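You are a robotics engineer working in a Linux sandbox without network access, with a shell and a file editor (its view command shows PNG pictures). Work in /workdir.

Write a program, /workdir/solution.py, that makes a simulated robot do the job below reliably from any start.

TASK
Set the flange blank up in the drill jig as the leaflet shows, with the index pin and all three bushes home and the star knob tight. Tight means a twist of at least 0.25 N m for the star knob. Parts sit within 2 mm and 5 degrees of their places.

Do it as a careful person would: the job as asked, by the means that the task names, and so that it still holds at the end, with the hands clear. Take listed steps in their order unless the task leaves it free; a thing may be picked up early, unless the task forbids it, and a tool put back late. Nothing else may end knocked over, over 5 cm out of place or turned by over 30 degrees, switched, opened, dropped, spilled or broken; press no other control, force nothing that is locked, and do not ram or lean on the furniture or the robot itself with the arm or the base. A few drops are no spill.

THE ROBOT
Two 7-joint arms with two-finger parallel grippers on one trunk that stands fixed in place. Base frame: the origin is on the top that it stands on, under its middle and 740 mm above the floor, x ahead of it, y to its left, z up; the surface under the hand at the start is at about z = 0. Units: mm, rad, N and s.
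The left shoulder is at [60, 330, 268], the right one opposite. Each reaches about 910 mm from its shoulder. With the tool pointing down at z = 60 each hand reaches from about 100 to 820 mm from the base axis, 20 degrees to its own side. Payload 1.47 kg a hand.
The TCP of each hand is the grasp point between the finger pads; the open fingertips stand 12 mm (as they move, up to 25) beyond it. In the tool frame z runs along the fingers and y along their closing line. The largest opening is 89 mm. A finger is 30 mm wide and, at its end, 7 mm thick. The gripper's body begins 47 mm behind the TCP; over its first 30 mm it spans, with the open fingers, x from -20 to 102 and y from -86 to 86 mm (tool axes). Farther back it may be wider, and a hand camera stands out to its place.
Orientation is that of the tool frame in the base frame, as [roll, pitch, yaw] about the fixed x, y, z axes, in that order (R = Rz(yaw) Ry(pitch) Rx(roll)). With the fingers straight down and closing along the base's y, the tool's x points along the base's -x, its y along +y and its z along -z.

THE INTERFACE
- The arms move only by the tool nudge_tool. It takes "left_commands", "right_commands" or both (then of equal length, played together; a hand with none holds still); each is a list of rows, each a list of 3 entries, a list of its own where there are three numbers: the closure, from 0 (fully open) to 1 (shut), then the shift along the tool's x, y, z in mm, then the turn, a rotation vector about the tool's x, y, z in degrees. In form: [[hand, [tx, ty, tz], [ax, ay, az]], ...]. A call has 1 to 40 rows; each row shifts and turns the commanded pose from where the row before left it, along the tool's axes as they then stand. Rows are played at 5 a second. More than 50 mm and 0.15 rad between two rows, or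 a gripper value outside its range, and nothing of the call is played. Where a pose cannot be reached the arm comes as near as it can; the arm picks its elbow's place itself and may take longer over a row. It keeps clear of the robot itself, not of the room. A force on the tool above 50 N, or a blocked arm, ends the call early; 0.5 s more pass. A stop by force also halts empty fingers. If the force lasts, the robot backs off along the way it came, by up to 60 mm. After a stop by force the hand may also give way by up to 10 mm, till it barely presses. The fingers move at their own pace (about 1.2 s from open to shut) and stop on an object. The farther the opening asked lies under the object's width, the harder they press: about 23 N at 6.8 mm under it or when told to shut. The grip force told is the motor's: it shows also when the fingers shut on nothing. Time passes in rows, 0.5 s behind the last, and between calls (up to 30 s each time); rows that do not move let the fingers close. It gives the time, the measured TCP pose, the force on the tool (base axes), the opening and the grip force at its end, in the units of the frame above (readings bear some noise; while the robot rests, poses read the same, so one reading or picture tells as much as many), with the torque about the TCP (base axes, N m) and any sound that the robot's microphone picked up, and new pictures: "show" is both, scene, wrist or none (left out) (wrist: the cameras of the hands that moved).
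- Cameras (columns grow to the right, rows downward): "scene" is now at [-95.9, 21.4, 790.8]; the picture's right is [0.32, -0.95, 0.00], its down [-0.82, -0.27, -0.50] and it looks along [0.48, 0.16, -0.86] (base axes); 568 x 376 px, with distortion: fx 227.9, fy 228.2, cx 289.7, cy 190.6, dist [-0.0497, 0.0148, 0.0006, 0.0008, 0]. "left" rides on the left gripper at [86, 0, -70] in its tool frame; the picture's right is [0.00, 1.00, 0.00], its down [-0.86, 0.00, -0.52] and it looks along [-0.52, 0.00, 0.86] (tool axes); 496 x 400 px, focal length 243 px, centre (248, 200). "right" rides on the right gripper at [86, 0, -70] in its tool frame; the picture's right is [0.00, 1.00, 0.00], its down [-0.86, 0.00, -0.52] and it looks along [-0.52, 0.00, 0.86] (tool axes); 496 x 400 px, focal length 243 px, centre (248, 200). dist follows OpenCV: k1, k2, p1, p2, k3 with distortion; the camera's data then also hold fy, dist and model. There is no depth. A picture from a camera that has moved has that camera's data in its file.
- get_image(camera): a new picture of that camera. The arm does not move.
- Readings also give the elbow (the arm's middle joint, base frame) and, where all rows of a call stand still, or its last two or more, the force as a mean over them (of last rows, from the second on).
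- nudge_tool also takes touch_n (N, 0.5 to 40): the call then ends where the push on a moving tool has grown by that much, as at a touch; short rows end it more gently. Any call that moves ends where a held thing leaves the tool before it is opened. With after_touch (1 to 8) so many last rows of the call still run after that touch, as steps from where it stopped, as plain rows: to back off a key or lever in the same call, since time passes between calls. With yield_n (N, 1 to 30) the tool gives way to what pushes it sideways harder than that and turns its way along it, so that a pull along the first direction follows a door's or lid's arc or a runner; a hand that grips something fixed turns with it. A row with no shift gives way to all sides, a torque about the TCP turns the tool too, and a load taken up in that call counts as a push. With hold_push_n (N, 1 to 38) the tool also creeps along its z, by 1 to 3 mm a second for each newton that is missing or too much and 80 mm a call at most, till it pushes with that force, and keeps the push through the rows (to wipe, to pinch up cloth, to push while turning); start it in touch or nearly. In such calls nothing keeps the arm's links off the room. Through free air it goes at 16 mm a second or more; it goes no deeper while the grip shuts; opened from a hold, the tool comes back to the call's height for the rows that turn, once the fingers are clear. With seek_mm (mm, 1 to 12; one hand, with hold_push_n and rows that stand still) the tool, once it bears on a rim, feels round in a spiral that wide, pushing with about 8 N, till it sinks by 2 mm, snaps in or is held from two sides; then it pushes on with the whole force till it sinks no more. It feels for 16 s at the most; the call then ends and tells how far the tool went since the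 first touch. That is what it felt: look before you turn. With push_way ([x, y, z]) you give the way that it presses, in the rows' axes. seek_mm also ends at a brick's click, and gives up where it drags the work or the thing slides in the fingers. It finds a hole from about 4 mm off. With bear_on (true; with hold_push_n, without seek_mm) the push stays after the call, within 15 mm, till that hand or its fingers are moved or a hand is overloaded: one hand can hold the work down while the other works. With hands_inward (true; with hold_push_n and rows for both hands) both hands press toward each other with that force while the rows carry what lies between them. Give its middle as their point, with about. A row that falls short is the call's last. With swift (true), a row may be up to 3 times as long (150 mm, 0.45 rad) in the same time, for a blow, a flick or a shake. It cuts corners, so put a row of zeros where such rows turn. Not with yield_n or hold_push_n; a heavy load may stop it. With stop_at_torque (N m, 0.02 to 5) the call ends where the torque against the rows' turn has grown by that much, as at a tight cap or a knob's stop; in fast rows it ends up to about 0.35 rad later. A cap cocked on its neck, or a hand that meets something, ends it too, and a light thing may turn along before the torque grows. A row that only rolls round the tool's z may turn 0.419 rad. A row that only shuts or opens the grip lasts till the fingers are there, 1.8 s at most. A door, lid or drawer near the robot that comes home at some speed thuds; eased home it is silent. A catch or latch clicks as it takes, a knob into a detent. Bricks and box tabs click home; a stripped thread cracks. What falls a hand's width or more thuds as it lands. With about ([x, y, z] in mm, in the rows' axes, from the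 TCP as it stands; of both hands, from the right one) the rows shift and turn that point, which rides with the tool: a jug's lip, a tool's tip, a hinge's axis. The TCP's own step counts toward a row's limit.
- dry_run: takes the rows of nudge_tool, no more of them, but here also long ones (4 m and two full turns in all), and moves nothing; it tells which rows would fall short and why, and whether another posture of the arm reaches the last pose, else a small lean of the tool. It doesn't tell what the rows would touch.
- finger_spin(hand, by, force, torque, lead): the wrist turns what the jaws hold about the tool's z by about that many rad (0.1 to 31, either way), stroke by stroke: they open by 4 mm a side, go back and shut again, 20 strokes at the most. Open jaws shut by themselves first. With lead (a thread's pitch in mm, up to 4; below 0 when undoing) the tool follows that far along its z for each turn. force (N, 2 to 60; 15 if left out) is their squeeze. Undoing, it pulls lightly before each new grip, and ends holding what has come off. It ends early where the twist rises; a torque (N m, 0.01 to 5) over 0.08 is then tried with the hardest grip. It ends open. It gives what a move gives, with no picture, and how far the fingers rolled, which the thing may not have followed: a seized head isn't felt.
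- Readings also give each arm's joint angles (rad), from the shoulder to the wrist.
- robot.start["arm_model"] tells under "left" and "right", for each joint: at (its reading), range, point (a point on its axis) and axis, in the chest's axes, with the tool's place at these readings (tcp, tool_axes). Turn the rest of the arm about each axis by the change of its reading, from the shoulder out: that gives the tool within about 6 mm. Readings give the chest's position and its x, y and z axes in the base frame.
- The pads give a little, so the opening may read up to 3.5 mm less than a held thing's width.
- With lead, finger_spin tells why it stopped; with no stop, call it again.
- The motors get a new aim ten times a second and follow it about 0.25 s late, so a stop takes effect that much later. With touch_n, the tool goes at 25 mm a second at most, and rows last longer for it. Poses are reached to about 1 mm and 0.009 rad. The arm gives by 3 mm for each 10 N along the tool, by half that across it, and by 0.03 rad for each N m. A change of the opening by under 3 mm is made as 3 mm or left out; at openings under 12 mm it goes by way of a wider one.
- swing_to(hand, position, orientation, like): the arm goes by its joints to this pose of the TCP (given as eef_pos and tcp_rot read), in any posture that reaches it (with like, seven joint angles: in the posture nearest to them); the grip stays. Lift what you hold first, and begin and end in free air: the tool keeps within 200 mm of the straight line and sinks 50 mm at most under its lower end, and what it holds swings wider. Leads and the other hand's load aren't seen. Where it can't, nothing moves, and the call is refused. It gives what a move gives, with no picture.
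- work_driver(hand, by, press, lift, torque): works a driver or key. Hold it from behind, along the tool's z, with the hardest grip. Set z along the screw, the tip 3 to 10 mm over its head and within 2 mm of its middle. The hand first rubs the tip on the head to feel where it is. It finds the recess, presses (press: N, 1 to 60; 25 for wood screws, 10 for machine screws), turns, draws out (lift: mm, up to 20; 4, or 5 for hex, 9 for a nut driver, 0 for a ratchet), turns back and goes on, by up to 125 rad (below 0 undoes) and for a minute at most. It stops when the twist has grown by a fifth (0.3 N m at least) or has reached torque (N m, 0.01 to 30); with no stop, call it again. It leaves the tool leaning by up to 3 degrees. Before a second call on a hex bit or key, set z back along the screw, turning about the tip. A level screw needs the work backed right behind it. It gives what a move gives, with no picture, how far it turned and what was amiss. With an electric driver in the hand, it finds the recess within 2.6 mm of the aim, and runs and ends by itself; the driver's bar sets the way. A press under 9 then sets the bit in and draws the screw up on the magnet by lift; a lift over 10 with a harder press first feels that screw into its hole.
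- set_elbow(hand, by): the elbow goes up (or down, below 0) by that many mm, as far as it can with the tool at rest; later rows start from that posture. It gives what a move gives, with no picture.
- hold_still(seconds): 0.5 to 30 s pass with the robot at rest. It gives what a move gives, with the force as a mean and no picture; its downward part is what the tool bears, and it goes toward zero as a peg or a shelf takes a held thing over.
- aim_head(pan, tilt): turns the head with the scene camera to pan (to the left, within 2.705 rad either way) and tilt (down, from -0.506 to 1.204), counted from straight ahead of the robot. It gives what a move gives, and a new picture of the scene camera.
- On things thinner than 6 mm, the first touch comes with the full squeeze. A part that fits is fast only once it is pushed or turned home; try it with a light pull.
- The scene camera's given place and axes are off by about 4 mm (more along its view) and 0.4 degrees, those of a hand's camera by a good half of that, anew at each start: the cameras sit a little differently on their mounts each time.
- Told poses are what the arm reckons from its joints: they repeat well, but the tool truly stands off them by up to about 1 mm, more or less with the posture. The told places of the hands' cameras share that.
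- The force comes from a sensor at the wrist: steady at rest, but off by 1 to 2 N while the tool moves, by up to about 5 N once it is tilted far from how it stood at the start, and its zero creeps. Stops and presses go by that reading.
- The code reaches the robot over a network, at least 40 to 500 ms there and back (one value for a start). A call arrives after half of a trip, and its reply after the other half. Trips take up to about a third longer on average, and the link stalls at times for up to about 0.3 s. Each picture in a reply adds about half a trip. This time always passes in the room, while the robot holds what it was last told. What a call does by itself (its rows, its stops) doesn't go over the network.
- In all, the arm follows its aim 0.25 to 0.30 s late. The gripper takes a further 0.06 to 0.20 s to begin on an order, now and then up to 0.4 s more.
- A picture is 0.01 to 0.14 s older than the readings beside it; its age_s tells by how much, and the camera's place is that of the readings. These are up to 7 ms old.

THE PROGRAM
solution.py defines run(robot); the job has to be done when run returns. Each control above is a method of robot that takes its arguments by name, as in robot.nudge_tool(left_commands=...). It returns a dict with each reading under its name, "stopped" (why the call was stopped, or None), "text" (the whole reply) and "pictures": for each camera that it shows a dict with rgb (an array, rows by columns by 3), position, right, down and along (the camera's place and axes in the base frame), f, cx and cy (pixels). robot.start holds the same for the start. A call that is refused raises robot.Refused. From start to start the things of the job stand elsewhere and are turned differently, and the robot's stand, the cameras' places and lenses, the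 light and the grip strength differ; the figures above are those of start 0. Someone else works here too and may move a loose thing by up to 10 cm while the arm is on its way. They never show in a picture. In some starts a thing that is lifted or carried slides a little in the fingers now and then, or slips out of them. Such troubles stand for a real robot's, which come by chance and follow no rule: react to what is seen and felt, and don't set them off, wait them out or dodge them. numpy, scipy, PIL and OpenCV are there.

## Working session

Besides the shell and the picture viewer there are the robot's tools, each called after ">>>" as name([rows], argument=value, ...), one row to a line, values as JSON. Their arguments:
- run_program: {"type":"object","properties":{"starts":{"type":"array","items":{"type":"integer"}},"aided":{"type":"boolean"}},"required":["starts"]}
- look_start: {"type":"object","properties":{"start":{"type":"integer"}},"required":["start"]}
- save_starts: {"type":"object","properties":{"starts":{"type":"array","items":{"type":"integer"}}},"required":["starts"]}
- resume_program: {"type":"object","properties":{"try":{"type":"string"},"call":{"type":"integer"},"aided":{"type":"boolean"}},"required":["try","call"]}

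Start 0 reads:
clock: 0.0
left_eef_pos: [396.2, 239.5, 295.5]
left_tcp_rot: [-3.142, 0.002, -3.14]
left_force: [0.0, 0.0, 0.0]
left_ft_torque: [0.0, 0.0, 0.0]
left_grip_width: 88.8
left_grasp_force: 0.1
left_joint angles: [1.41, -0.768, -0.831, 2.241, -0.543, 1.489, -2.351]
left_elbow: [70.0, 512.0, 503.0]
right_eef_pos: [385.1, -69.4, 303.0]
right_tcp_rot: [-3.141, -0.002, 3.141]
right_force: [0.0, 0.0, 0.0]
right_ft_torque: [0.0, 0.0, 0.0]
right_grip_width: 88.8
right_grasp_force: 0.1
right_joint angles: [0.646, -0.211, 0.026, 2.049, 0.007, 1.304, -2.471]
right_elbow: [51.1, -334.9, 566.1]
chest position: [-0.1, 0.1, 268.1]
chest axes: [[1.0, 0.0, 0.0], [0.0, 1.0, 0.0], [0.0, 0.0, 1.0]]
head pan, tilt: [0.323, 1.042]
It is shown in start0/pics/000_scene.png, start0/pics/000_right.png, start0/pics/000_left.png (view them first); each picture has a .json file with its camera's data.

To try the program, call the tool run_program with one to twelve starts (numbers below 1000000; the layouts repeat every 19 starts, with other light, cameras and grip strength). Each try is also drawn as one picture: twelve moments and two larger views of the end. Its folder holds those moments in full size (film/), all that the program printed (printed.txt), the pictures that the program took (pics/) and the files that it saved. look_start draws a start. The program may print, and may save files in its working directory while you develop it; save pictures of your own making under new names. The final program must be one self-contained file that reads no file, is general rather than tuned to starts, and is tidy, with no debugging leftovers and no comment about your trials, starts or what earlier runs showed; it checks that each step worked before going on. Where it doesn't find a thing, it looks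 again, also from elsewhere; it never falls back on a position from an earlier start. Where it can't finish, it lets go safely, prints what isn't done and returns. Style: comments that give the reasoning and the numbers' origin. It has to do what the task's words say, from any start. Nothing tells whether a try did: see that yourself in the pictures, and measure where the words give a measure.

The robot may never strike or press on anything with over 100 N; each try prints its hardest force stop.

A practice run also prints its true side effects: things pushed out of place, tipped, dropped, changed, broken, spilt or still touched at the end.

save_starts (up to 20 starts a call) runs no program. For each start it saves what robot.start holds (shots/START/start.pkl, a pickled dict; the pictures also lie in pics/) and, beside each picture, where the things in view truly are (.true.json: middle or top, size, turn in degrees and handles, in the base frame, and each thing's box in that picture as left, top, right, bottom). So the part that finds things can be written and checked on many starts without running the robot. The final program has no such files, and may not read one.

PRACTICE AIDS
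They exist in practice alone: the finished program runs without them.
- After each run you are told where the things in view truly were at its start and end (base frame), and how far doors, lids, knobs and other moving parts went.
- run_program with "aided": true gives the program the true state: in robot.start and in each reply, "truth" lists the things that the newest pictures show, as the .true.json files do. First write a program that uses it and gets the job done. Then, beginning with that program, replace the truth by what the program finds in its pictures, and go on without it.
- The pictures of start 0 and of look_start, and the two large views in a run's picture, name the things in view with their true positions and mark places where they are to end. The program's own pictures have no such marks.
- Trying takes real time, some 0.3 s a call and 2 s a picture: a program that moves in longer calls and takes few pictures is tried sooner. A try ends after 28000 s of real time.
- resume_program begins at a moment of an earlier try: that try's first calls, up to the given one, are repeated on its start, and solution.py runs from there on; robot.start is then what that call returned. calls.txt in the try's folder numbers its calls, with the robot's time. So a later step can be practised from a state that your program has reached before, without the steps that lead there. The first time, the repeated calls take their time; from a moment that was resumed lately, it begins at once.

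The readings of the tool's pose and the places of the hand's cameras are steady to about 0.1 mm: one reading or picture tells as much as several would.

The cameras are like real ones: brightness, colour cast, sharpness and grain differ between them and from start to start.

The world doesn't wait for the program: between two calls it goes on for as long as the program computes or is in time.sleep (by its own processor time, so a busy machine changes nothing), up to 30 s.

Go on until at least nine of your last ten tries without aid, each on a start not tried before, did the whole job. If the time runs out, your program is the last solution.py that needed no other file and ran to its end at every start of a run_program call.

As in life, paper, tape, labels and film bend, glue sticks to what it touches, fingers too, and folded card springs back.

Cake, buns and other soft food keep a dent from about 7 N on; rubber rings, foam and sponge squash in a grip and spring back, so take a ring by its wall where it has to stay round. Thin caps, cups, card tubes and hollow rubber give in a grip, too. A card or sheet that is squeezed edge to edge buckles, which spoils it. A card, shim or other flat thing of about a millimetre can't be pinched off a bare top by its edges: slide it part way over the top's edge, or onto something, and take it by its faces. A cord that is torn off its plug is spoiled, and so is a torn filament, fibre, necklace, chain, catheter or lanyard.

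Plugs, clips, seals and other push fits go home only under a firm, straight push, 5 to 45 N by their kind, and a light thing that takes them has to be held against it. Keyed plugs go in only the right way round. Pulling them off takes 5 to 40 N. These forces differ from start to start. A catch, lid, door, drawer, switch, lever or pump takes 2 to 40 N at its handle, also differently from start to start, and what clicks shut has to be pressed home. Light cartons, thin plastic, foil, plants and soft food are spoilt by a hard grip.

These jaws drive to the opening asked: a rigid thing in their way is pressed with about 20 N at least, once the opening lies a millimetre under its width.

```bash
cd /workdir; ls -laR . | head -50; cat start0/pics/*.json; nproc; free -g; python3 -c "import cv2, scipy, numpy; print(cv2.__version__, scipy.__version__, numpy.__version__)"; python3 --version
```

```text
.:
total 16
drwxr-xr-x  4 agent agent 4096 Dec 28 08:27 .
drwxr-xr-x 22 root  root  4096 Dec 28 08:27 ..
drwxr-xr-x  2 agent agent 4096 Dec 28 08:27 pics
drwxr-xr-x  3 agent agent 4096 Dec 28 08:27 start0

./pics:
total 8
drwxr-xr-x 2 agent agent 4096 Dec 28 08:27 .
drwxr-xr-x 4 agent agent 4096 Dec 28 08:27 ..

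./start0:
total 12
drwxr-xr-x 3 agent agent 4096 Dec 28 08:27 .
drwxr-xr-x 4 agent agent 4096 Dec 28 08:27 ..
drwxr-xr-x 2 agent agent 4096 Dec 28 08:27 pics

./start0/pics:
total 808
drwxr-xr-x 2 agent agent   4096 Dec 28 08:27 .
drwxr-xr-x 3 agent agent   4096 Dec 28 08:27 ..
-rw-r--r-- 1 agent agent    187 Jan  1  1970 000_left.json
-rw-r--r-- 1 agent agent 253241 Jan  1  1970 000_left.png
-rw-r--r-- 1 agent agent    194 Jan  1  1970 000_right.json
-rw-r--r-- 1 agent agent 239885 Jan  1  1970 000_right.png
-rw-r--r-- 1 agent agent    271 Jan  1  1970 000_scene.json
-rw-r--r-- 1 agent agent 310254 Jan  1  1970 000_scene.png
{"position": [310.8, 240.7, 365.5], "right": [0.0002, 1.0, 0.0], "down": [0.8547, -0.0002, 0.5191], "along": [0.5191, -0.0, -0.8547], "f": 242.7, "cx": 248.0, "cy": 200.0, "age_s": 0.043}{"position": [299.7, -70.0, 373.0], "right": [0.0019, 1.0, -0.0001], "down": [0.8566, -0.0015, 0.5159], "along": [0.5159, -0.0012, -0.8566], "f": 242.7, "cx": 248.0, "cy": 200.0, "age_s": 0.031}{"position": [-95.9, 21.4, 790.8], "right": [0.3167, -0.9485, 0.0], "down": [-0.819, -0.2734, -0.5045], "along": [0.4785, 0.1598, -0.8634], "f": 227.9, "cx": 289.7, "cy": 190.6, "fy": 228.2, "dist": [-0.0497, 0.0148, 0.0006, 0.0008, 0], "model": "radial", "age_s": 0.027}2
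               total        used        free      shared  buff/cache   available
Mem:               3           0           3           0           0           3
Swap:              0           0           0
4.12.0 1.16.1 2.3.5
Python 3.13.15
```

View /workdir/start0/pics/000_scene.png

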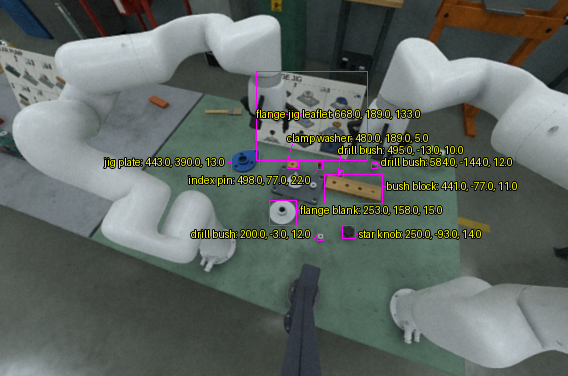

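View /workdir/start0/pics/000_right.png

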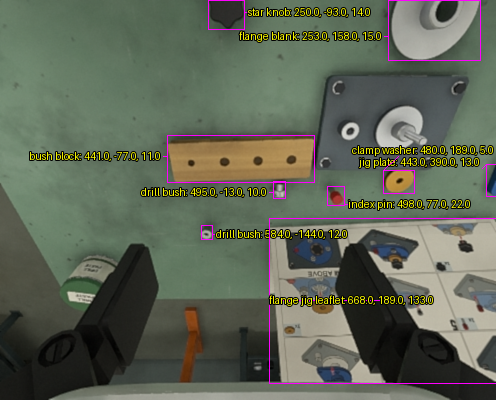

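View /workdir/start0/pics/000_left.png

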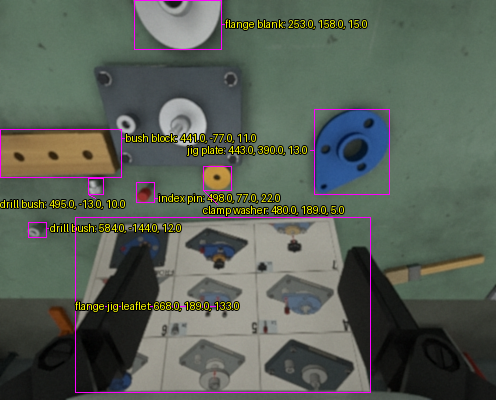

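>>> save_starts(starts=[0,1,2,3,4,5,6,7,8,9,10,11,12,13,14,15,16,17,18])

```text
shots/0: start.pkl, pics/000_scene.true.json, pics/000_right.true.json, pics/000_left.true.json
shots/1: start.pkl, pics/000_scene.true.json, pics/000_right.true.json, pics/000_left.true.json
shots/2: start.pkl, pics/000_scene.true.json, pics/000_right.true.json, pics/000_left.true.json
shots/3: start.pkl, pics/000_scene.true.json, pics/000_right.true.json, pics/000_left.true.json
shots/4: start.pkl, pics/000_scene.true.json, pics/000_right.true.json, pics/000_left.true.json
shots/5: start.pkl, pics/000_scene.true.json, pics/000_right.true.json, pics/000_left.true.json
shots/6: start.pkl, pics/000_scene.true.json, pics/000_right.true.json, pics/000_left.true.json
shots/7: start.pkl, pics/000_scene.true.json, pics/000_right.true.json, pics/000_left.true.json
shots/8: start.pkl, pics/000_scene.true.json, pics/000_right.true.json, pics/000_left.true.json
shots/9: start.pkl, pics/000_scene.true.json, pics/000_right.true.json, pics/000_left.true.json
shots/10: start.pkl, pics/000_scene.true.json, pics/000_right.true.json, pics/000_left.true.json
shots/11: start.pkl, pics/000_scene.true.json, pics/000_right.true.json, pics/000_left.true.json
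shots/12: start.pkl, pics/000_scene.true.json, pics/000_right.true.json, pics/000_left.true.json
shots/13: start.pkl, pics/000_scene.true.json, pics/000_right.true.json, pics/000_left.true.json
shots/14: start.pkl, pics/000_scene.true.json, pics/000_right.true.json, pics/000_left.true.json
shots/15: start.pkl, pics/000_scene.true.json, pics/000_right.true.json, pics/000_left.true.json
shots/16: start.pkl, pics/000_scene.true.json, pics/000_right.true.json, pics/000_left.true.json
shots/17: start.pkl, pics/000_scene.true.json, pics/000_right.true.json, pics/000_left.true.json
shots/18: start.pkl, pics/000_scene.true.json, pics/000_right.true.json, pics/000_left.true.json
```

>>> look_start(start=1)

```text
clock: 0.0
left_eef_pos: [457.9, 235.0, 304.9]
left_tcp_rot: [3.142, -0.002, 3.142]
left_force: [0.0, 0.0, 0.0]
left_ft_torque: [0.0, 0.0, 0.0]
left_grip_width: 88.8
left_grasp_force: 0.1
left_joint angles: [1.243, -0.387, -0.853, 2.058, -0.293, 1.356, -2.649]
left_elbow: [71.8, 416.9, 552.0]
right_eef_pos: [368.5, -132.0, 347.6]
right_tcp_rot: [3.142, 0.0, 3.142]
right_force: [0.0, 0.0, 0.0]
right_ft_torque: [0.0, 0.0, 0.0]
right_grip_width: 88.8
right_grasp_force: 0.1
right_joint angles: [1.045, -0.41, -0.375, 2.068, -0.148, 1.461, -2.426]
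right_elbow: [41.1, -402.2, 556.2]
chest position: [-0.1, -0.1, 268.1]
chest axes: [[1.0, 0.0, 0.0], [0.0, 1.0, 0.0], [0.0, 0.0, 1.0]]
head pan, tilt: [-0.026, 1.065]
pictures: runs/002_start1/pics/000_scene.png, runs/002_start1/pics/000_right.png, runs/002_start1/pics/000_left.png
```

```bash
cd /workdir; ls shots/0 shots/0/pics; cat shots/0/pics/000_scene.true.json; echo; python3 -c "
import pickle
d=pickle.load(open('shots/0/start.pkl','rb'))
for k,v in d.items():
    if k=='pictures':
        for c,p in v.items(): print(c,{a:(b if a!='rgb' else b.shape) for a,b in p.items()})
    else: print(k,':',v)
"
```

```text
shots/0:
pics
start.pkl

shots/0/pics:
000_left.json
000_left.png
000_left.true.json
000_right.json
000_right.png
000_right.true.json
000_scene.json
000_scene.png
000_scene.true.json
{"time_s": 0.0, "things": [{"name": "flange blank", "centre": [253.0, 158.0, 15.0], "size": [100.0, 100.0, 30.0], "yaw": -47.0, "tilt": 0, "foot_top_z": [0.0, 30.0], "box": [269, 200, 296, 225]}, {"name": "jig plate", "centre": [443.0, 390.0, 13.0], "size": [141.0, 108.0, 26.0], "yaw": -25.0, "tilt": 0, "foot_top_z": [0.0, 26.0], "box": [231, 149, 259, 173]}, {"name": "drill bush", "centre": [584.0, -144.0, 12.0], "size": [20.0, 20.0, 23.0], "yaw": 88.0, "tilt": 0, "foot_top_z": [0.0, 23.0], "box": [371, 162, 377, 168]}, {"name": "drill bush", "centre": [495.0, -13.0, 10.0], "size": [20.0, 20.0, 23.0], "yaw": 91.0, "tilt": 90, "foot_top_z": [-4.0, 24.0], "box": [338, 170, 343, 177]}, {"name": "drill bush", "centre": [200.0, -3.0, 12.0], "size": [20.0, 20.0, 23.0], "yaw": -114.0, "tilt": 0, "foot_top_z": [0.0, 23.0], "box": [317, 233, 323, 240]}, {"name": "index pin", "centre": [498.0, 77.0, 22.0], "size": [18.0, 18.0, 44.0], "yaw": 100.0, "tilt": 0, "foot_top_z": [0.0, 44.0],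 "box": [317, 161, 322, 169]}, {"name": "clamp washer", "centre": [480.0, 189.0, 5.0], "size": [46.0, 46.0, 9.0], "yaw": 124.0, "tilt": 0, "foot_top_z": [0.0, 9.0], "box": [287, 160, 298, 168]}, {"name": "star knob", "centre": [250.0, -93.0, 14.0], "size": [44.0, 40.0, 28.0], "yaw": 124.0, "tilt": 0, "foot_top_z": [0.0, 28.0], "box": [342, 225, 355, 238]}, {"name": "bush block", "centre": [441.0, -77.0, 11.0], "size": [220.0, 64.0, 21.0], "yaw": -88.0, "tilt": 0, "foot_top_z": [0.0, 21.0], "box": [324, 174, 382, 203]}, {"name": "flange jig leaflet", "centre": [668.0, 189.0, 133.0], "size": [420.0, 193.0, 265.0], "yaw": -87.0, "tilt": 0, "foot_top_z": [0.0, 265.0], "box": [256, 71, 367, 160]}]}
stopped : None
text : clock: 0.0
left_eef_pos: [396.2, 239.5, 295.5]
left_tcp_rot: [-3.142, 0.002, -3.14]
left_force: [0.0, 0.0, 0.0]
left_ft_torque: [0.0, 0.0, 0.0]
left_grip_width: 88.8
left_grasp_force: 0.1
left_joint angles: [1.41, -0.768, -0.831, 2.241, -0.543, 1.489, -2.351]
left_elbow: [70.0, 512.0, 503.0]
right_eef_pos: [385.1, -69.4, 303.0]
right_tcp_rot: [-3.141, -0.002, 3.141]
right_force: [0.0, 0.0, 0.0]
right_ft_torque: [0.0, 0.0, 0.0]
right_grip_width: 88.8
right_grasp_force: 0.1
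right_joint angles: [0.646, -0.211, 0.026, 2.049, 0.007, 1.304, -2.471]
right_elbow: [51.1, -334.9, 566.1]
chest position: [-0.1, 0.1, 268.1]
chest axes: [[1.0, 0.0, 0.0], [0.0, 1.0, 0.0], [0.0, 0.0, 1.0]]
head pan, tilt: [0.323, 1.042]
clock : 0.0
left_eef_pos : [396.2, 239.5, 295.5]
left_tcp_rot : [-3.142, 0.002, -3.14]
left_force : [0.0, 0.0, 0.0]
left_ft_torque : [0.0, 0.0, 0.0]
left_grip_width : 88.8
left_grasp_force : 0.1
left_joint angles : [1.41, -0.768, -0.831, 2.241, -0.543, 1.489, -2.351]
left_elbow : [70.0, 512.0, 503.0]
right_eef_pos : [385.1, -69.4, 303.0]
right_tcp_rot : [-3.141, -0.002, 3.141]
right_force : [0.0, 0.0, 0.0]
right_ft_torque : [0.0, 0.0, 0.0]
right_grip_width : 88.8
right_grasp_force : 0.1
right_joint angles : [0.646, -0.211, 0.026, 2.049, 0.007, 1.304, -2.471]
right_elbow : [51.1, -334.9, 566.1]
chest position : [-0.1, 0.1, 268.1]
chest axes : [[1.0, 0.0, 0.0], [0.0, 1.0, 0.0], [0.0, 0.0, 1.0]]
head pan, tilt : [0.323, 1.042]
scene {'position': array([-95.9,  21.4, 790.8]), 'right': array([ 0.3167, -0.9485,  0.    ]), 'down': array([-0.819 , -0.2734, -0.5045]), 'along': array([ 0.4785,  0.1598, -0.8634]), 'f': 227.9, 'cx': 289.7, 'cy': 190.6, 'fy': 228.2, 'dist': array([-0.0497,  0.0148,  0.0006,  0.0008,  0.    ]), 'model': 'radial', 'age_s': 0.027, 'rgb': (376, 568, 3)}
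right {'position': array([299.7, -70. , 373. ]), 'right': array([ 1.9e-03,  1.0e+00, -1.0e-04]), 'down': array([ 0.8566, -0.0015,  0.5159]), 'along': array([ 0.5159, -0.0012, -0.8566]), 'f': 242.7, 'cx': 248.0, 'cy': 200.0, 'age_s': 0.031, 'rgb': (400, 496, 3)}
left {'position': array([310.8, 240.7, 365.5]), 'right': array([2.e-04, 1.e+00, 0.e+00]), 'down': array([ 8.547e-01, -2.000e-04,  5.191e-01]), 'along': array([ 0.5191, -0.    , -0.8547]), 'f': 242.7, 'cx': 248.0, 'cy': 200.0, 'age_s': 0.043, 'rgb': (400, 496, 3)}
arm_model : {'left': {'at': [1.4097, -0.7676, -0.8313, 2.24118, -0.5421, 1.48894, -2.35009], 'range': [[-3.05433, 3.05433], [-2.02458, 2.05949], [-3.05433, 3.05433], [-0.05236, 3.15905], [-3.05433, 3.05433], [-1.65806, 3.10669], [-3.05433, 3.05433]], 'point': [[60.0, 330.0, 0.0], [60.0, 330.0, 0.0], [27.4, 530.8, 210.9], [69.7, 511.9, 235.4], [342.1, 293.7, 274.1], [342.1, 293.7, 274.1], [395.8, 239.7, 177.2]], 'axis': [[0.0, 0.0, -1.0], [0.9871, 0.1604, 0.0], [0.1114, -0.6855, -0.7195], [0.5799, 0.6328, -0.5131], [-0.7016, 0.7081, 0.0804], [0.7104, 0.7038, 0.0014], [-0.002, 0.0, 1.0]], 'slides': [False, False, False, False, False, False, False], 'tcp': [396.1, 239.7, 27.4], 'tool_axes': [[-1.0, -0.0013, -0.002], [-0.0013, 1.0, 0.0], [0.002, 0.0, -1.0]]}, 'right': {'at': [0.64647, -0.21101, 0.02566, 2.04919, 0.00646, 1.30411, -2.47121], 'range': [[-3.05433, 3.05433], [-2.02458, 2.05949], [-3.05433, 3.05433], [-0.05236, 3.15905], [-3.05433, 3.05433], [-1.65806, 3.10669], [-3.05433, 3.05433]], 'point': [[60.0, -330.0, 0.0], [60.0, -330.0, 0.0], [11.0, -367.0, 286.5], [51.2, -335.0, 297.5], [325.8, -116.8, 281.7], [325.8, -116.8, 281.7], [385.3, -69.5, 184.7]], 'axis': [[0.0, 0.0, 1.0], [-0.6024, 0.7982, 0.0], [-0.1672, -0.1262, 0.9778], [-0.6222, 0.7828, -0.0054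], [0.7559, 0.599, -0.2643], [-0.6209, 0.7839, 0.0009], [-0.0012, 0.0002, -1.0]], 'slides': [False, False, False, False, False, False, False], 'tcp': [385.1, -69.5, 34.9], 'tool_axes': [[-1.0, 0.0004, 0.0012], [0.0004, 1.0, 0.0002], [-0.0012, 0.0002, -1.0]]}}
```

View /workdir/runs/002_start1/pics/000_scene.png

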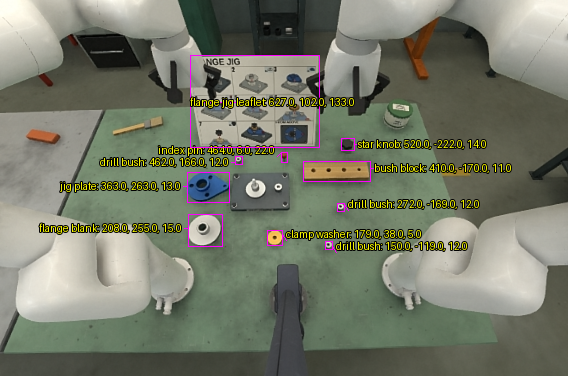

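```bash
cd /workdir; python3 -c "
import json,pickle
for s in range(19):
    th={}
    seen=[]
    for c in ['scene','left','right']:
        for t in json.load(open(f'shots/{s}/pics/000_{c}.true.json'))['things']:
            k=(t['name'],tuple(t['centre']))
            if k not in th: th[k]=[t,'']
            th[k][1]+=c[0]
    d=pickle.load(open(f'shots/{s}/start.pkl','rb'))
    print('---',s,d['left_eef_pos'],d['right_eef_pos'],d['head pan, tilt'],d['pictures']['scene']['position'], d['pictures']['scene']['f'],d['pictures']['left']['f'], d['chest position'])
    for k,(t,c) in sorted(th.items()): print('  ',t['name'],t['centre'],t['size'],t['yaw'],t['tilt'],t['foot_top_z'],c, {a:b for a,b in t.items() if a not in ('name','centre','size','yaw','tilt','foot_top_z','box')} or '')
"
python3 -c "
import cv2,numpy as np
ims=[cv2.imread(f'/workdir/shots/{s}/pics/000_scene.png') for s in range(19)]
for k in range(0,19,9):
    g=ims[k:k+9]
    while len(g)<9: g.append(np.zeros_like(ims[0]))
    cv2.imwrite(f'/workdir/pics/m{k}.png',np.vstack([np.hstack(g[i:i+3]) for i in (0,3,6)]))
"
```

```text
--- 0 [396.2, 239.5, 295.5] [385.1, -69.4, 303.0] [0.323, 1.042] [-95.9  21.4 790.8] 227.9 242.7 [-0.1, 0.1, 268.1]
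   bush block [441.0, -77.0, 11.0] [220.0, 64.0, 21.0] -88.0 0 [0.0, 21.0] slr 
   clamp washer [480.0, 189.0, 5.0] [46.0, 46.0, 9.0] 124.0 0 [0.0, 9.0] slr 
   drill bush [200.0, -3.0, 12.0] [20.0, 20.0, 23.0] -114.0 0 [0.0, 23.0] slr 
   drill bush [495.0, -13.0, 10.0] [20.0, 20.0, 23.0] 91.0 90 [-4.0, 24.0] slr 
   drill bush [584.0, -144.0, 12.0] [20.0, 20.0, 23.0] 88.0 0 [0.0, 23.0] slr 
   flange blank [253.0, 158.0, 15.0] [100.0, 100.0, 30.0] -47.0 0 [0.0, 30.0] slr 
   flange jig leaflet [668.0, 189.0, 133.0] [420.0, 193.0, 265.0] -87.0 0 [0.0, 265.0] slr 
   index pin [498.0, 77.0, 22.0] [18.0, 18.0, 44.0] 100.0 0 [0.0, 44.0] slr 
   jig plate [443.0, 390.0, 13.0] [141.0, 108.0, 26.0] -25.0 0 [0.0, 26.0] slr 
   star knob [250.0, -93.0, 14.0] [44.0, 40.0, 28.0] 124.0 0 [0.0, 28.0] slr 
--- 1 [457.9, 235.0, 304.9] [368.5, -132.0, 347.6] [-0.026, 1.065] [-94.   -1.7 789.3] 269.6 242.7 [-0.1, -0.1, 268.1]
   bush block [410.0, -170.0, 11.0] [220.0, 64.0, 21.0] -90.0 0 [0.0, 21.0] slr 
   clamp washer [179.0, 38.0, 5.0] [46.0, 46.0, 9.0] 96.0 0 [0.0, 9.0] slr 
   drill bush [150.0, -119.0, 12.0] [20.0, 20.0, 23.0] -6.0 0 [0.0, 23.0] slr 
   drill bush [272.0, -169.0, 12.0] [20.0, 20.0, 23.0] 178.0 0 [0.0, 23.0] slr 
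   drill bush [462.0, 166.0, 12.0] [20.0, 20.0, 23.0] 35.0 0 [0.0, 23.0] slr 
   flange blank [208.0, 255.0, 15.0] [100.0, 100.0, 30.0] 5.0 0 [0.0, 30.0] slr 
   flange jig leaflet [627.0, 102.0, 133.0] [420.0, 193.0, 265.0] -91.0 0 [0.0, 265.0] slr 
   index pin [464.0, 6.0, 22.0] [18.0, 18.0, 44.0] -34.0 0 [0.0, 44.0] slr 
   jig plate [363.0, 263.0, 13.0] [141.0, 108.0, 26.0] -92.0 0 [0.0, 26.0] slr 
   star knob [520.0, -222.0, 14.0] [44.0, 40.0, 28.0] -19.0 0 [0.0, 28.0] slr 
--- 2 [318.0, 40.3, 380.5] [375.1, -270.1, 346.7] [-0.138, 0.984] [-89.4  -9.8 794.8] 284.0 242.7 [0.1, -0.1, 267.8]
   bush block [460.0, -320.0, 11.0] [220.0, 64.0, 21.0] -90.0 0 [0.0, 21.0] slr 
   clamp washer [330.0, -323.0, 5.0] [46.0, 46.0, 9.0] 155.0 0 [0.0, 9.0] slr 
   drill bush [466.0, -160.0, 12.0] [20.0, 20.0, 23.0] 113.0 0 [0.0, 23.0] slr 
   drill bush [471.0, -110.0, 12.0] [20.0, 20.0, 23.0] 54.0 0 [0.0, 23.0] slr 
   drill bush [598.0, -333.0, 12.0] [20.0, 20.0, 23.0] -132.0 0 [0.0, 23.0] slr 
   flange blank [483.0, 303.0, 15.0] [100.0, 100.0, 30.0] 93.0 0 [0.0, 30.0] slr 
   flange jig leaflet [653.0, -16.0, 133.0] [420.0, 193.0, 265.0] -94.0 0 [0.0, 265.0] slr 
   index pin [213.0, -402.0, 22.0] [18.0, 18.0, 44.0] -141.0 0 [0.0, 44.0] slr 
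   jig plate [439.0, 103.0, 13.0] [141.0, 108.0, 26.0] -79.0 0 [0.0, 26.0] slr 
   star knob [247.0, -145.0, 14.0] [44.0, 40.0, 28.0] -83.0 0 [0.0, 28.0] slr Traceback (most recent call last):
  File "<string>", line 12, in <module>
    print('---',s,d['left_eef_pos'],d['right_eef_pos'],d['head pan, tilt'],d['pictures']['scene']['position'], d['pictures']['scene']['f'],d['pictures']['left']['f'], d['chest position'])
                                                       ~^^^^^^^^^^^^^^^^^^
KeyError: 'head pan, tilt'
```

View /workdir/pics/m0.png

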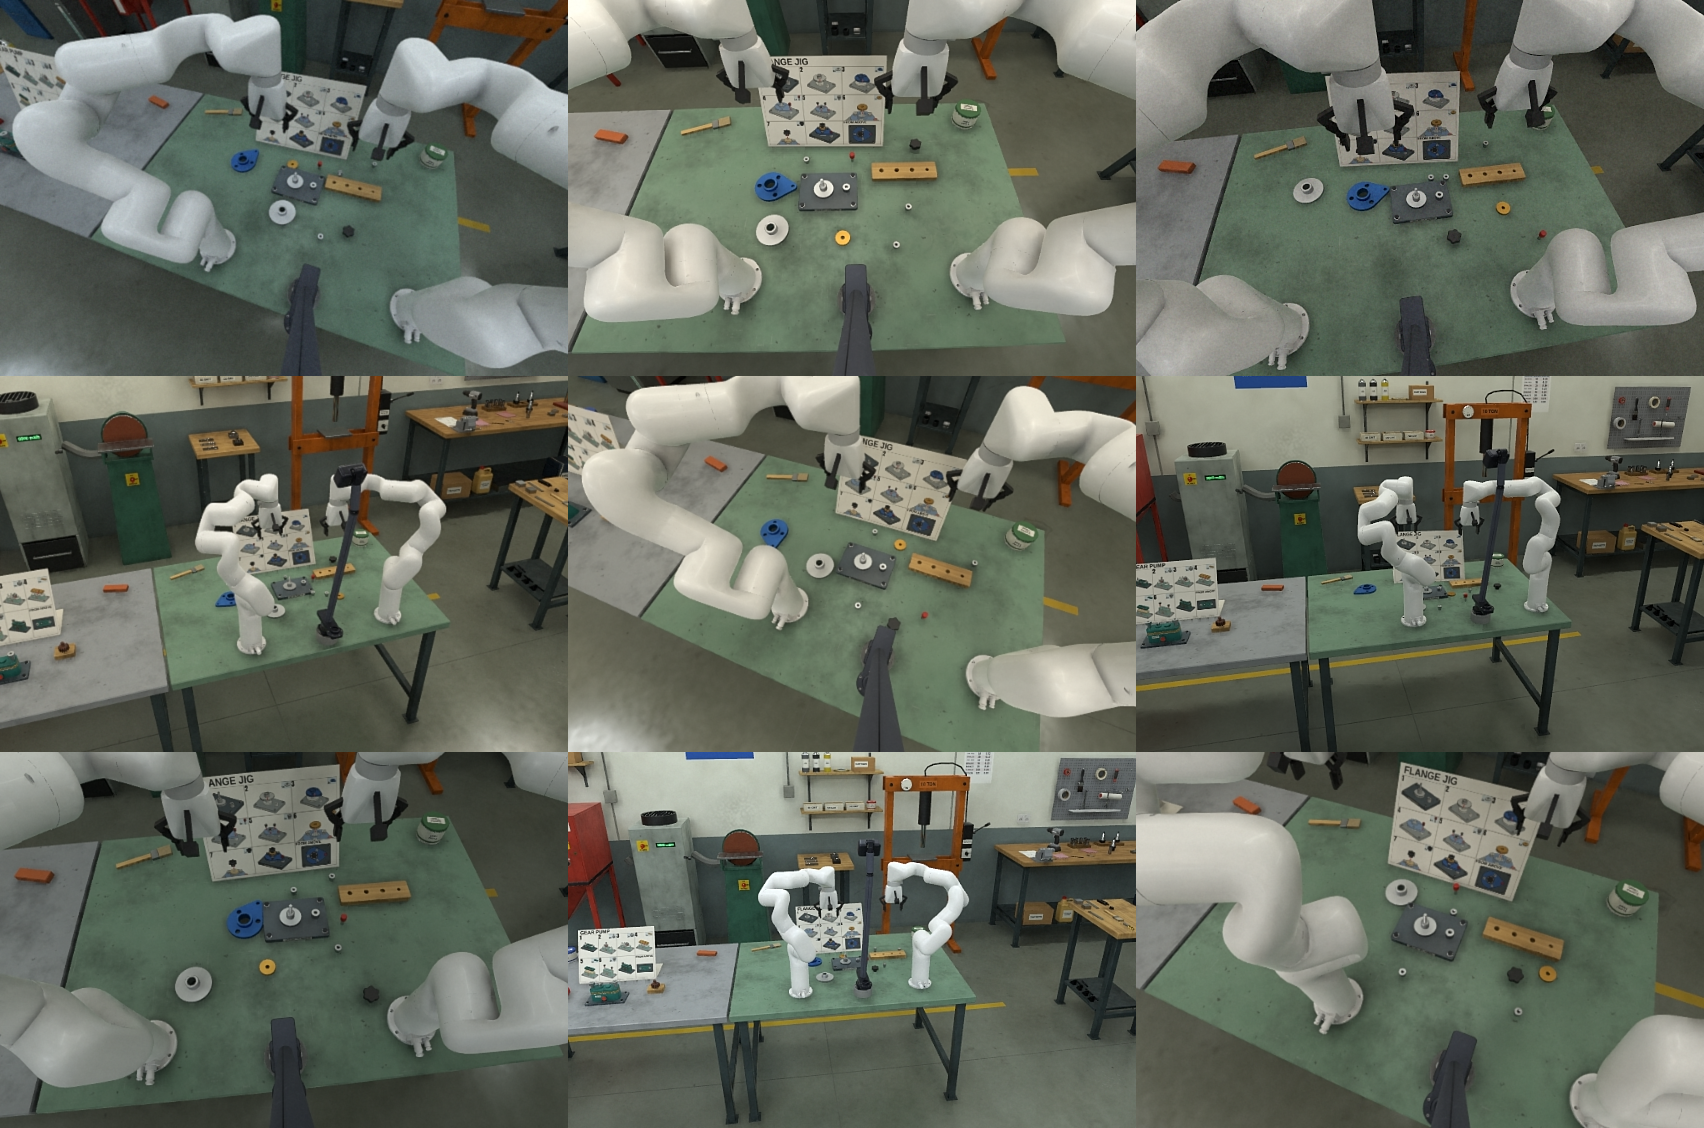

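View /workdir/pics/m9.png

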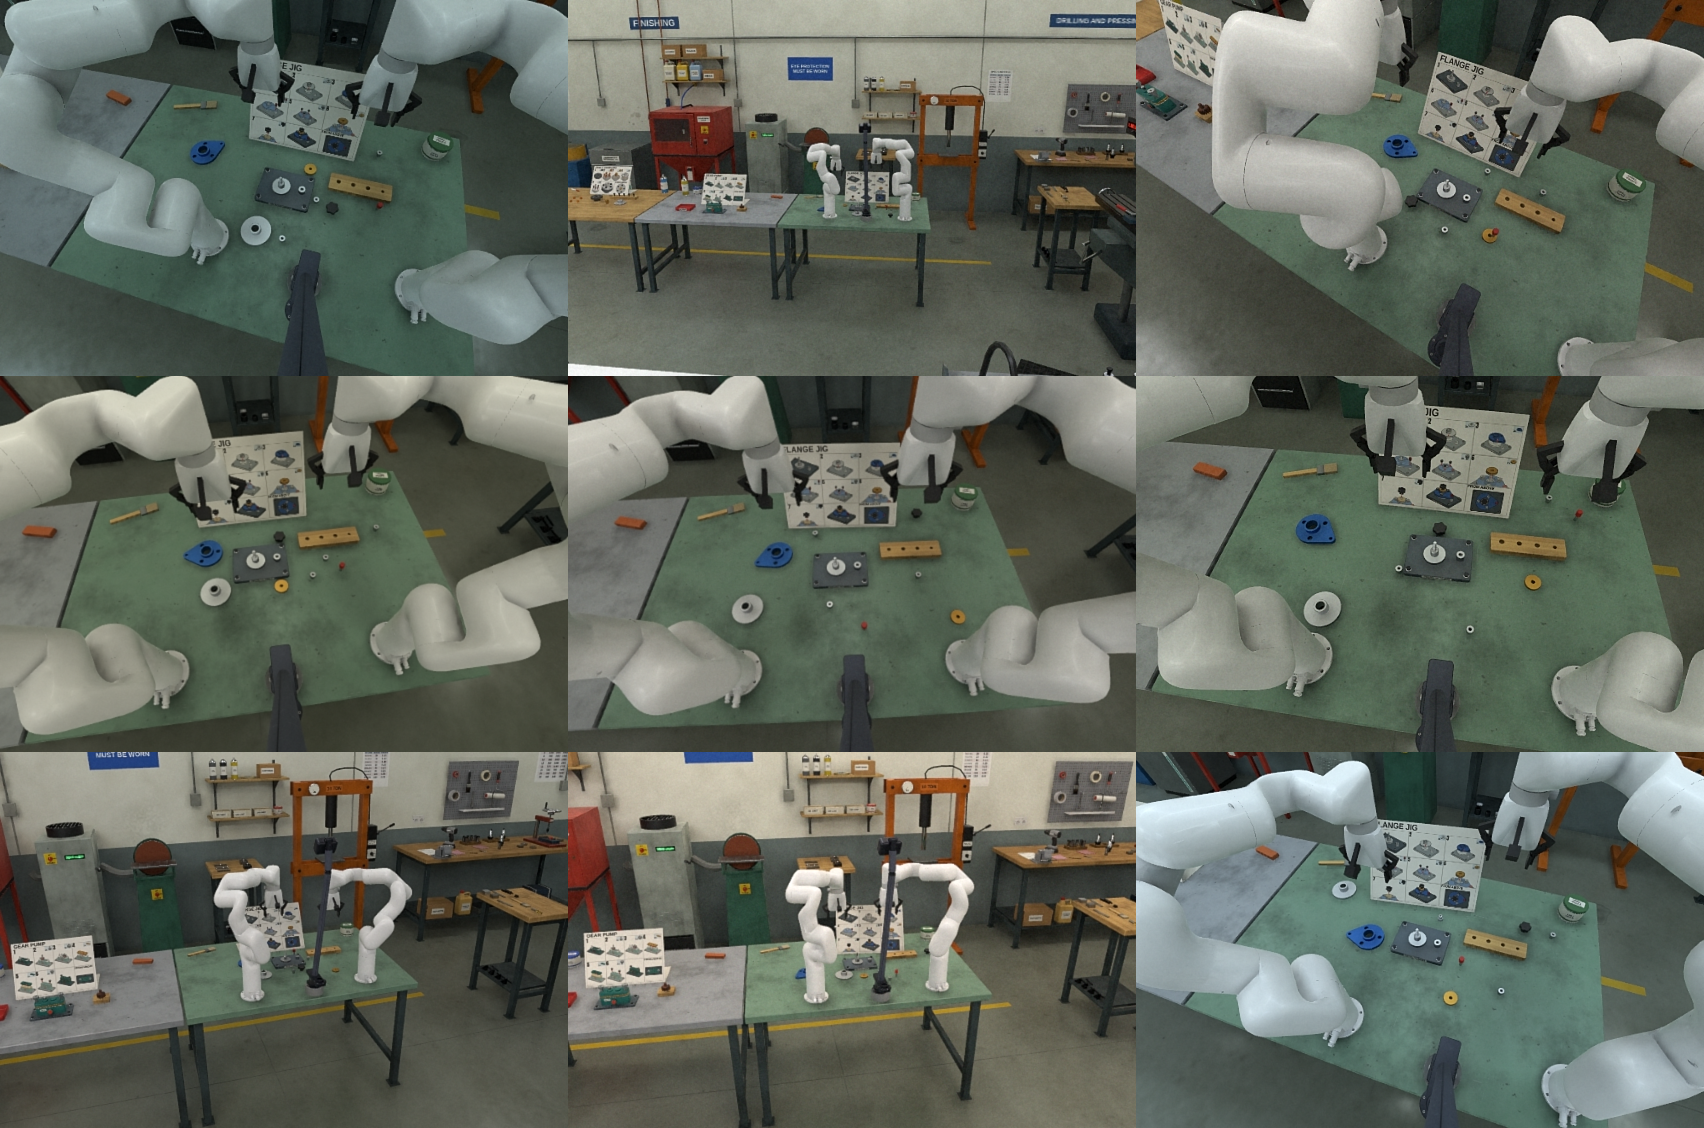

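```bash
cd /workdir; python3 -c "
import json,pickle
for s in range(19):
    th={}
    for c in ['scene','left','right']:
        for t in json.load(open(f'shots/{s}/pics/000_{c}.true.json'))['things']:
            k=(t['name'],tuple(t['centre']))
            if k not in th: th[k]=[t,'']
            th[k][1]+=c[0]
    d=pickle.load(open(f'shots/{s}/start.pkl','rb'))
    print('---',s,d['left_eef_pos'],d['right_eef_pos'],d.get('head pan, tilt'),d['pictures']['scene']['position'], d['pictures']['left']['f'])
    print('  '+'; '.join(f\"{t['name'].split()[-1]} {int(t['centre'][0])},{int(t['centre'][1])},{int(t['centre'][2])}\"+(f\" y{int(t['yaw'])}\" if t['tilt'] or t['name'] in('jig plate','bush block','flange jig leaflet') else '')+(f\" TILT{t['tilt']}\" if t['tilt'] else '')+' '+c for k,(t,c) in sorted(th.items())))
"
python3 -c "
import pickle
d=pickle.load(open('/workdir/shots/3/start.pkl','rb'));print(d['text'])
"
python3 -c "
import cv2,numpy as np
for c in ('left','right'):
    ims=[cv2.imread(f'/workdir/shots/{s}/pics/000_{c}.png') for s in range(12)]
    cv2.imwrite(f'/workdir/pics/m{c}.png',np.vstack([np.hstack(ims[i:i+4]) for i in (0,4,8)]))
"
```

```text
--- 0 [396.2, 239.5, 295.5] [385.1, -69.4, 303.0] [0.323, 1.042] [-95.9  21.4 790.8] 242.7
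  block 441,-77,11 y-88 slr; washer 480,189,5 slr; bush 200,-3,12 slr; bush 495,-13,10 y91 TILT90 slr; bush 584,-144,12 slr; blank 253,158,15 slr; leaflet 668,189,133 y-87 slr; pin 498,77,22 slr; plate 443,390,13 y-25 slr; knob 250,-93,14 slr
--- 1 [457.9, 235.0, 304.9] [368.5, -132.0, 347.6] [-0.026, 1.065] [-94.   -1.7 789.3] 242.7
  block 410,-170,11 y-90 slr; washer 179,38,5 slr; bush 150,-119,12 slr; bush 272,-169,12 slr; bush 462,166,12 slr; blank 208,255,15 slr; leaflet 627,102,133 y-91 slr; pin 464,6,22 slr; plate 363,263,13 y-92 slr; knob 520,-222,14 slr
--- 2 [318.0, 40.3, 380.5] [375.1, -270.1, 346.7] [-0.138, 0.984] [-89.4  -9.8 794.8] 242.7
  block 460,-320,11 y-90 slr; washer 330,-323,5 slr; bush 466,-160,12 slr; bush 471,-110,12 slr; bush 598,-333,12 slr; blank 483,303,15 slr; leaflet 653,-16,133 y-94 slr; pin 213,-402,22 slr; plate 439,103,13 y-79 slr; knob 247,-145,14 slr
--- 3 [360.8, 153.1, 359.2] [354.7, -166.9, 321.8] None [-1489.7   654.2  1478.1] 242.7
  block 460,-220,11 y-90 slr; washer 260,-168,5 slr; bush 285,-109,12 slr; bush 311,-47,12 slr; bush 479,44,12 slr; blank 244,172,15 slr; leaflet 670,52,133 y-92 slr; pin 414,-83,22 slr; plate 392,365,13 y111 slr; knob 561,-253,14 slr
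--- 4 [392.3, 244.3, 272.5] [451.0, -104.2, 274.9] [0.354, 1.087] [-99.5  22.4 787.9] 242.7
  block 360,-120,11 y-90 slr; washer 417,44,5 slr; bush 131,110,12 slr; bush 429,-233,12 slr; bush 432,152,12 slr; blank 228,294,15 slr; leaflet 576,130,133 y-89 slr; pin 171,-103,22 slr; plate 292,522,13 y-155 slr; tin 600,-380,35 slr; knob 112,-18,14 slr
--- 5 [346.0, 307.7, 377.7] [388.0, -50.9, 329.0] None [-2030.6   750.7  1183.8] 242.7
  block 410,-70,11 y-90 slr; washer 305,65,5 slr; bush 257,2,12 slr; bush 308,-43,12 slr; blank 192,288,15 slr; leaflet 593,130,133 y-98 slr; pin 210,12,22 slr; plate 465,530,13 y118 slr; knob 319,-210,14 slr
--- 6 [439.3, 144.6, 277.5] [414.7, -206.2, 307.9] [-0.093, 1.087] [-95.7  -6.  787.8] 242.7
  block 460,-320,11 y-90 slr; washer 243,29,5 slr; bush 276,-173,12 slr; bush 489,-70,12 slr; bush 531,-198,12 slr; blank 212,231,15 slr; leaflet 669,-17,133 y-87 slr; pin 364,-203,22 slr; plate 409,77,13 y-34 slr; knob 133,-236,14 slr
--- 7 [365.4, 141.4, 314.7] [436.5, -249.3, 304.3] None [-2229.3   375.7  1363.1] 242.7
  block 410,-220,11 y-90 slr; washer 445,52,5 slr; bush 279,-174,12 slr; bush 471,-308,12 slr; bush 501,-159,12 slr; blank 195,187,15 slr; leaflet 611,113,133 y-89 slr; pin 334,-79,22 slr; plate 403,257,13 y70 slr; tin 650,-480,35 slr; knob 237,-109,14 slr
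--- 8 [406.5, 476.2, 374.5] [530.0, -13.4, 274.2] [0.379, 1.072] [-99.   24.3 788.9] 242.7
  block 410,-70,11 y-90 slr; washer 332,-159,5 slr; bush 187,204,12 slr; bush 195,-107,12 slr; bush 418,142,12 slr; blank 437,318,15 slr; leaflet 629,200,133 y-90 slr; pin 498,162,22 slr; plate 261,502,13 y178 slr; tin 650,-330,35 slr; knob 288,-76,14 slr
--- 9 [405.3, 223.9, 301.4] [384.6, -74.0, 328.1] [0.257, 1.094] [-98.1  16.3 787.4] 242.7
  block 360,-120,11 y-90 slr; washer 395,67,5 slr; bush 111,97,12 slr; bush 271,21,12 slr; bush 525,-173,12 slr; blank 118,189,15 slr; leaflet 569,126,133 y-90 slr; pin 296,-189,22 slr; plate 378,471,13 y-43 slr; knob 253,-37,14 slr
--- 10 [450.0, 324.7, 279.0] [460.0, -53.5, 350.6] None [-3947.2  -322.5  1455. ] 242.7
  block 360,-170,11 y-90 slr; brush 588,575,6 slr; washer 368,234,5 slr; bush 379,57,12 slr; blank 131,95,15 slr; leaflet 581,41,133 y-89 slr; plate 229,407,13 y120 slr
--- 11 [364.1, 401.1, 380.5] [389.6, 39.5, 295.9] [0.51, 1.031] [-100.4   33.4  791.7] 242.7
  block 410,-70,11 y-90 slr; washer 267,10,5 slr; bush 211,140,12 slr; bush 482,108,12 slr; bush 494,-90,12 slr; blank 274,479,15 slr; leaflet 622,210,133 y-91 slr; pin 270,1,31 slr; plate 433,437,13 y-90 slr; knob 247,281,14 slr
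--- 12 [373.8, 117.2, 312.3] [417.1, -201.2, 321.9] [-0.134, 1.037] [-92.6  -9.1 791.2] 242.7
  block 460,-220,11 y-90 slr; washer 290,-27,5 slr; bush 311,-136,12 slr; bush 373,-193,12 slr; bush 479,-408,12 slr; blank 298,191,15 slr; leaflet 679,50,133 y-90 slr; pin 325,-237,22 slr; plate 456,239,13 y90 slr; knob 484,-42,14 slr
--- 13 [427.6, 176.9, 308.1] [359.8, -154.9, 377.0] [-0.045, 1.019] [-90.9  -3.1 792.4] 242.7
  block 460,-220,11 y-90 slr; washer 197,-336,5 slr; bush 254,71,12 slr; bush 350,-231,12 slr; bush 549,129,12 slr; blank 256,339,15 slr; leaflet 682,25,133 y-91 slr; pin 174,-35,22 slr; plate 457,280,13 y117 slr; knob 633,-273,14 slr
--- 14 [372.8, 121.9, 357.4] [337.3, -199.4, 378.7] [0.129, 1.04] [-92.8   8.6 791. ] 242.7
  block 460,-220,11 y-90 slr; washer 343,-233,5 slr; bush 179,-65,12 slr; bush 331,144,12 slr; bush 654,-295,12 slr; blank 191,328,15 slr; leaflet 664,42,133 y-91 slr; pin 588,-378,22 slr; plate 440,420,13 y-117 slr; knob 484,45,14 slr
--- 15 [371.5, 123.6, 330.7] [397.5, -236.7, 272.4] None [-2182.    773.5  1311. ] 242.7
  block 460,-220,11 y-90 slr; washer 201,-202,5 slr; bush 238,-99,12 slr; bush 244,44,12 slr; bush 385,-92,12 slr; blank 262,220,15 slr; leaflet 660,81,133 y-91 slr; pin 475,-29,22 slr; plate 452,268,13 y-50 slr; knob 264,-11,14 slr
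--- 16 [434.1, 160.2, 295.4] [372.3, -122.0, 326.2] None [-2141.3   519.4  1290.6] 242.7
  block 460,-220,11 y-90 slr; washer 242,40,5 slr; bush 256,-52,12 slr; bush 343,-99,12 slr; blank 269,149,15 slr; leaflet 629,-73,133 y-97 slr; plate 325,365,13 y128 slr; knob 469,-408,14 slr
--- 17 [404.0, 335.3, 279.5] [462.4, -18.4, 377.6] [0.298, 0.998] [-92.7  20.7 793.8] 242.7
  block 460,-70,11 y-90 slr; washer 218,32,5 slr; bush 284,-116,12 slr; bush 517,150,12 y-91 TILT180 slr; bush 560,-267,12 slr; blank 542,573,15 slr; leaflet 653,253,133 y-82 slr; pin 348,30,22 slr; plate 353,391,13 y100 slr; knob 564,-164,14 slr
--- 18 [449.1, 251.8, 309.4] [371.7, -122.9, 319.2] [0.162, 1.093] [-96.7  10.3 787.5] 242.7
  block 410,-170,11 y-90 slr; washer 440,153,5 slr; bush 321,-36,12 slr; bush 478,10,12 slr; bush 518,-151,12 slr; blank 211,195,15 slr; leaflet 628,103,133 y-92 slr; pin 210,-5,22 slr; plate 364,441,13 y97 slr; knob 200,-258,14 slr
clock: 0.0
left_eef_pos: [360.8, 153.1, 359.2]
left_tcp_rot: [-3.141, 0.002, 3.141]
left_force: [0.0, 0.0, 0.0]
left_ft_torque: [0.0, 0.0, 0.0]
left_grip_width: 88.7
left_grasp_force: 0.0
left_joint angles: [1.063, -0.48, -0.398, 2.079, -0.182, 1.51, -2.424]
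left_elbow: [33.0, 421.2, 550.0]
right_eef_pos: [354.7, -166.9, 321.8]
right_tcp_rot: [3.141, -0.002, 3.138]
right_force: [0.0, 0.0, 0.0]
right_ft_torque: [0.0, 0.0, 0.0]
right_grip_width: 88.7
right_grasp_force: 0.0
right_joint angles: [1.065, -0.543, -0.428, 2.222, -0.216, 1.426, -2.414]
right_elbow: [26.1, -437.1, 544.1]
chest position: [-0.1, -0.1, 268.0]
chest axes: [[1.0, 0.0, 0.0], [0.0, 1.0, 0.0], [0.0, 0.0, 1.0]]
```

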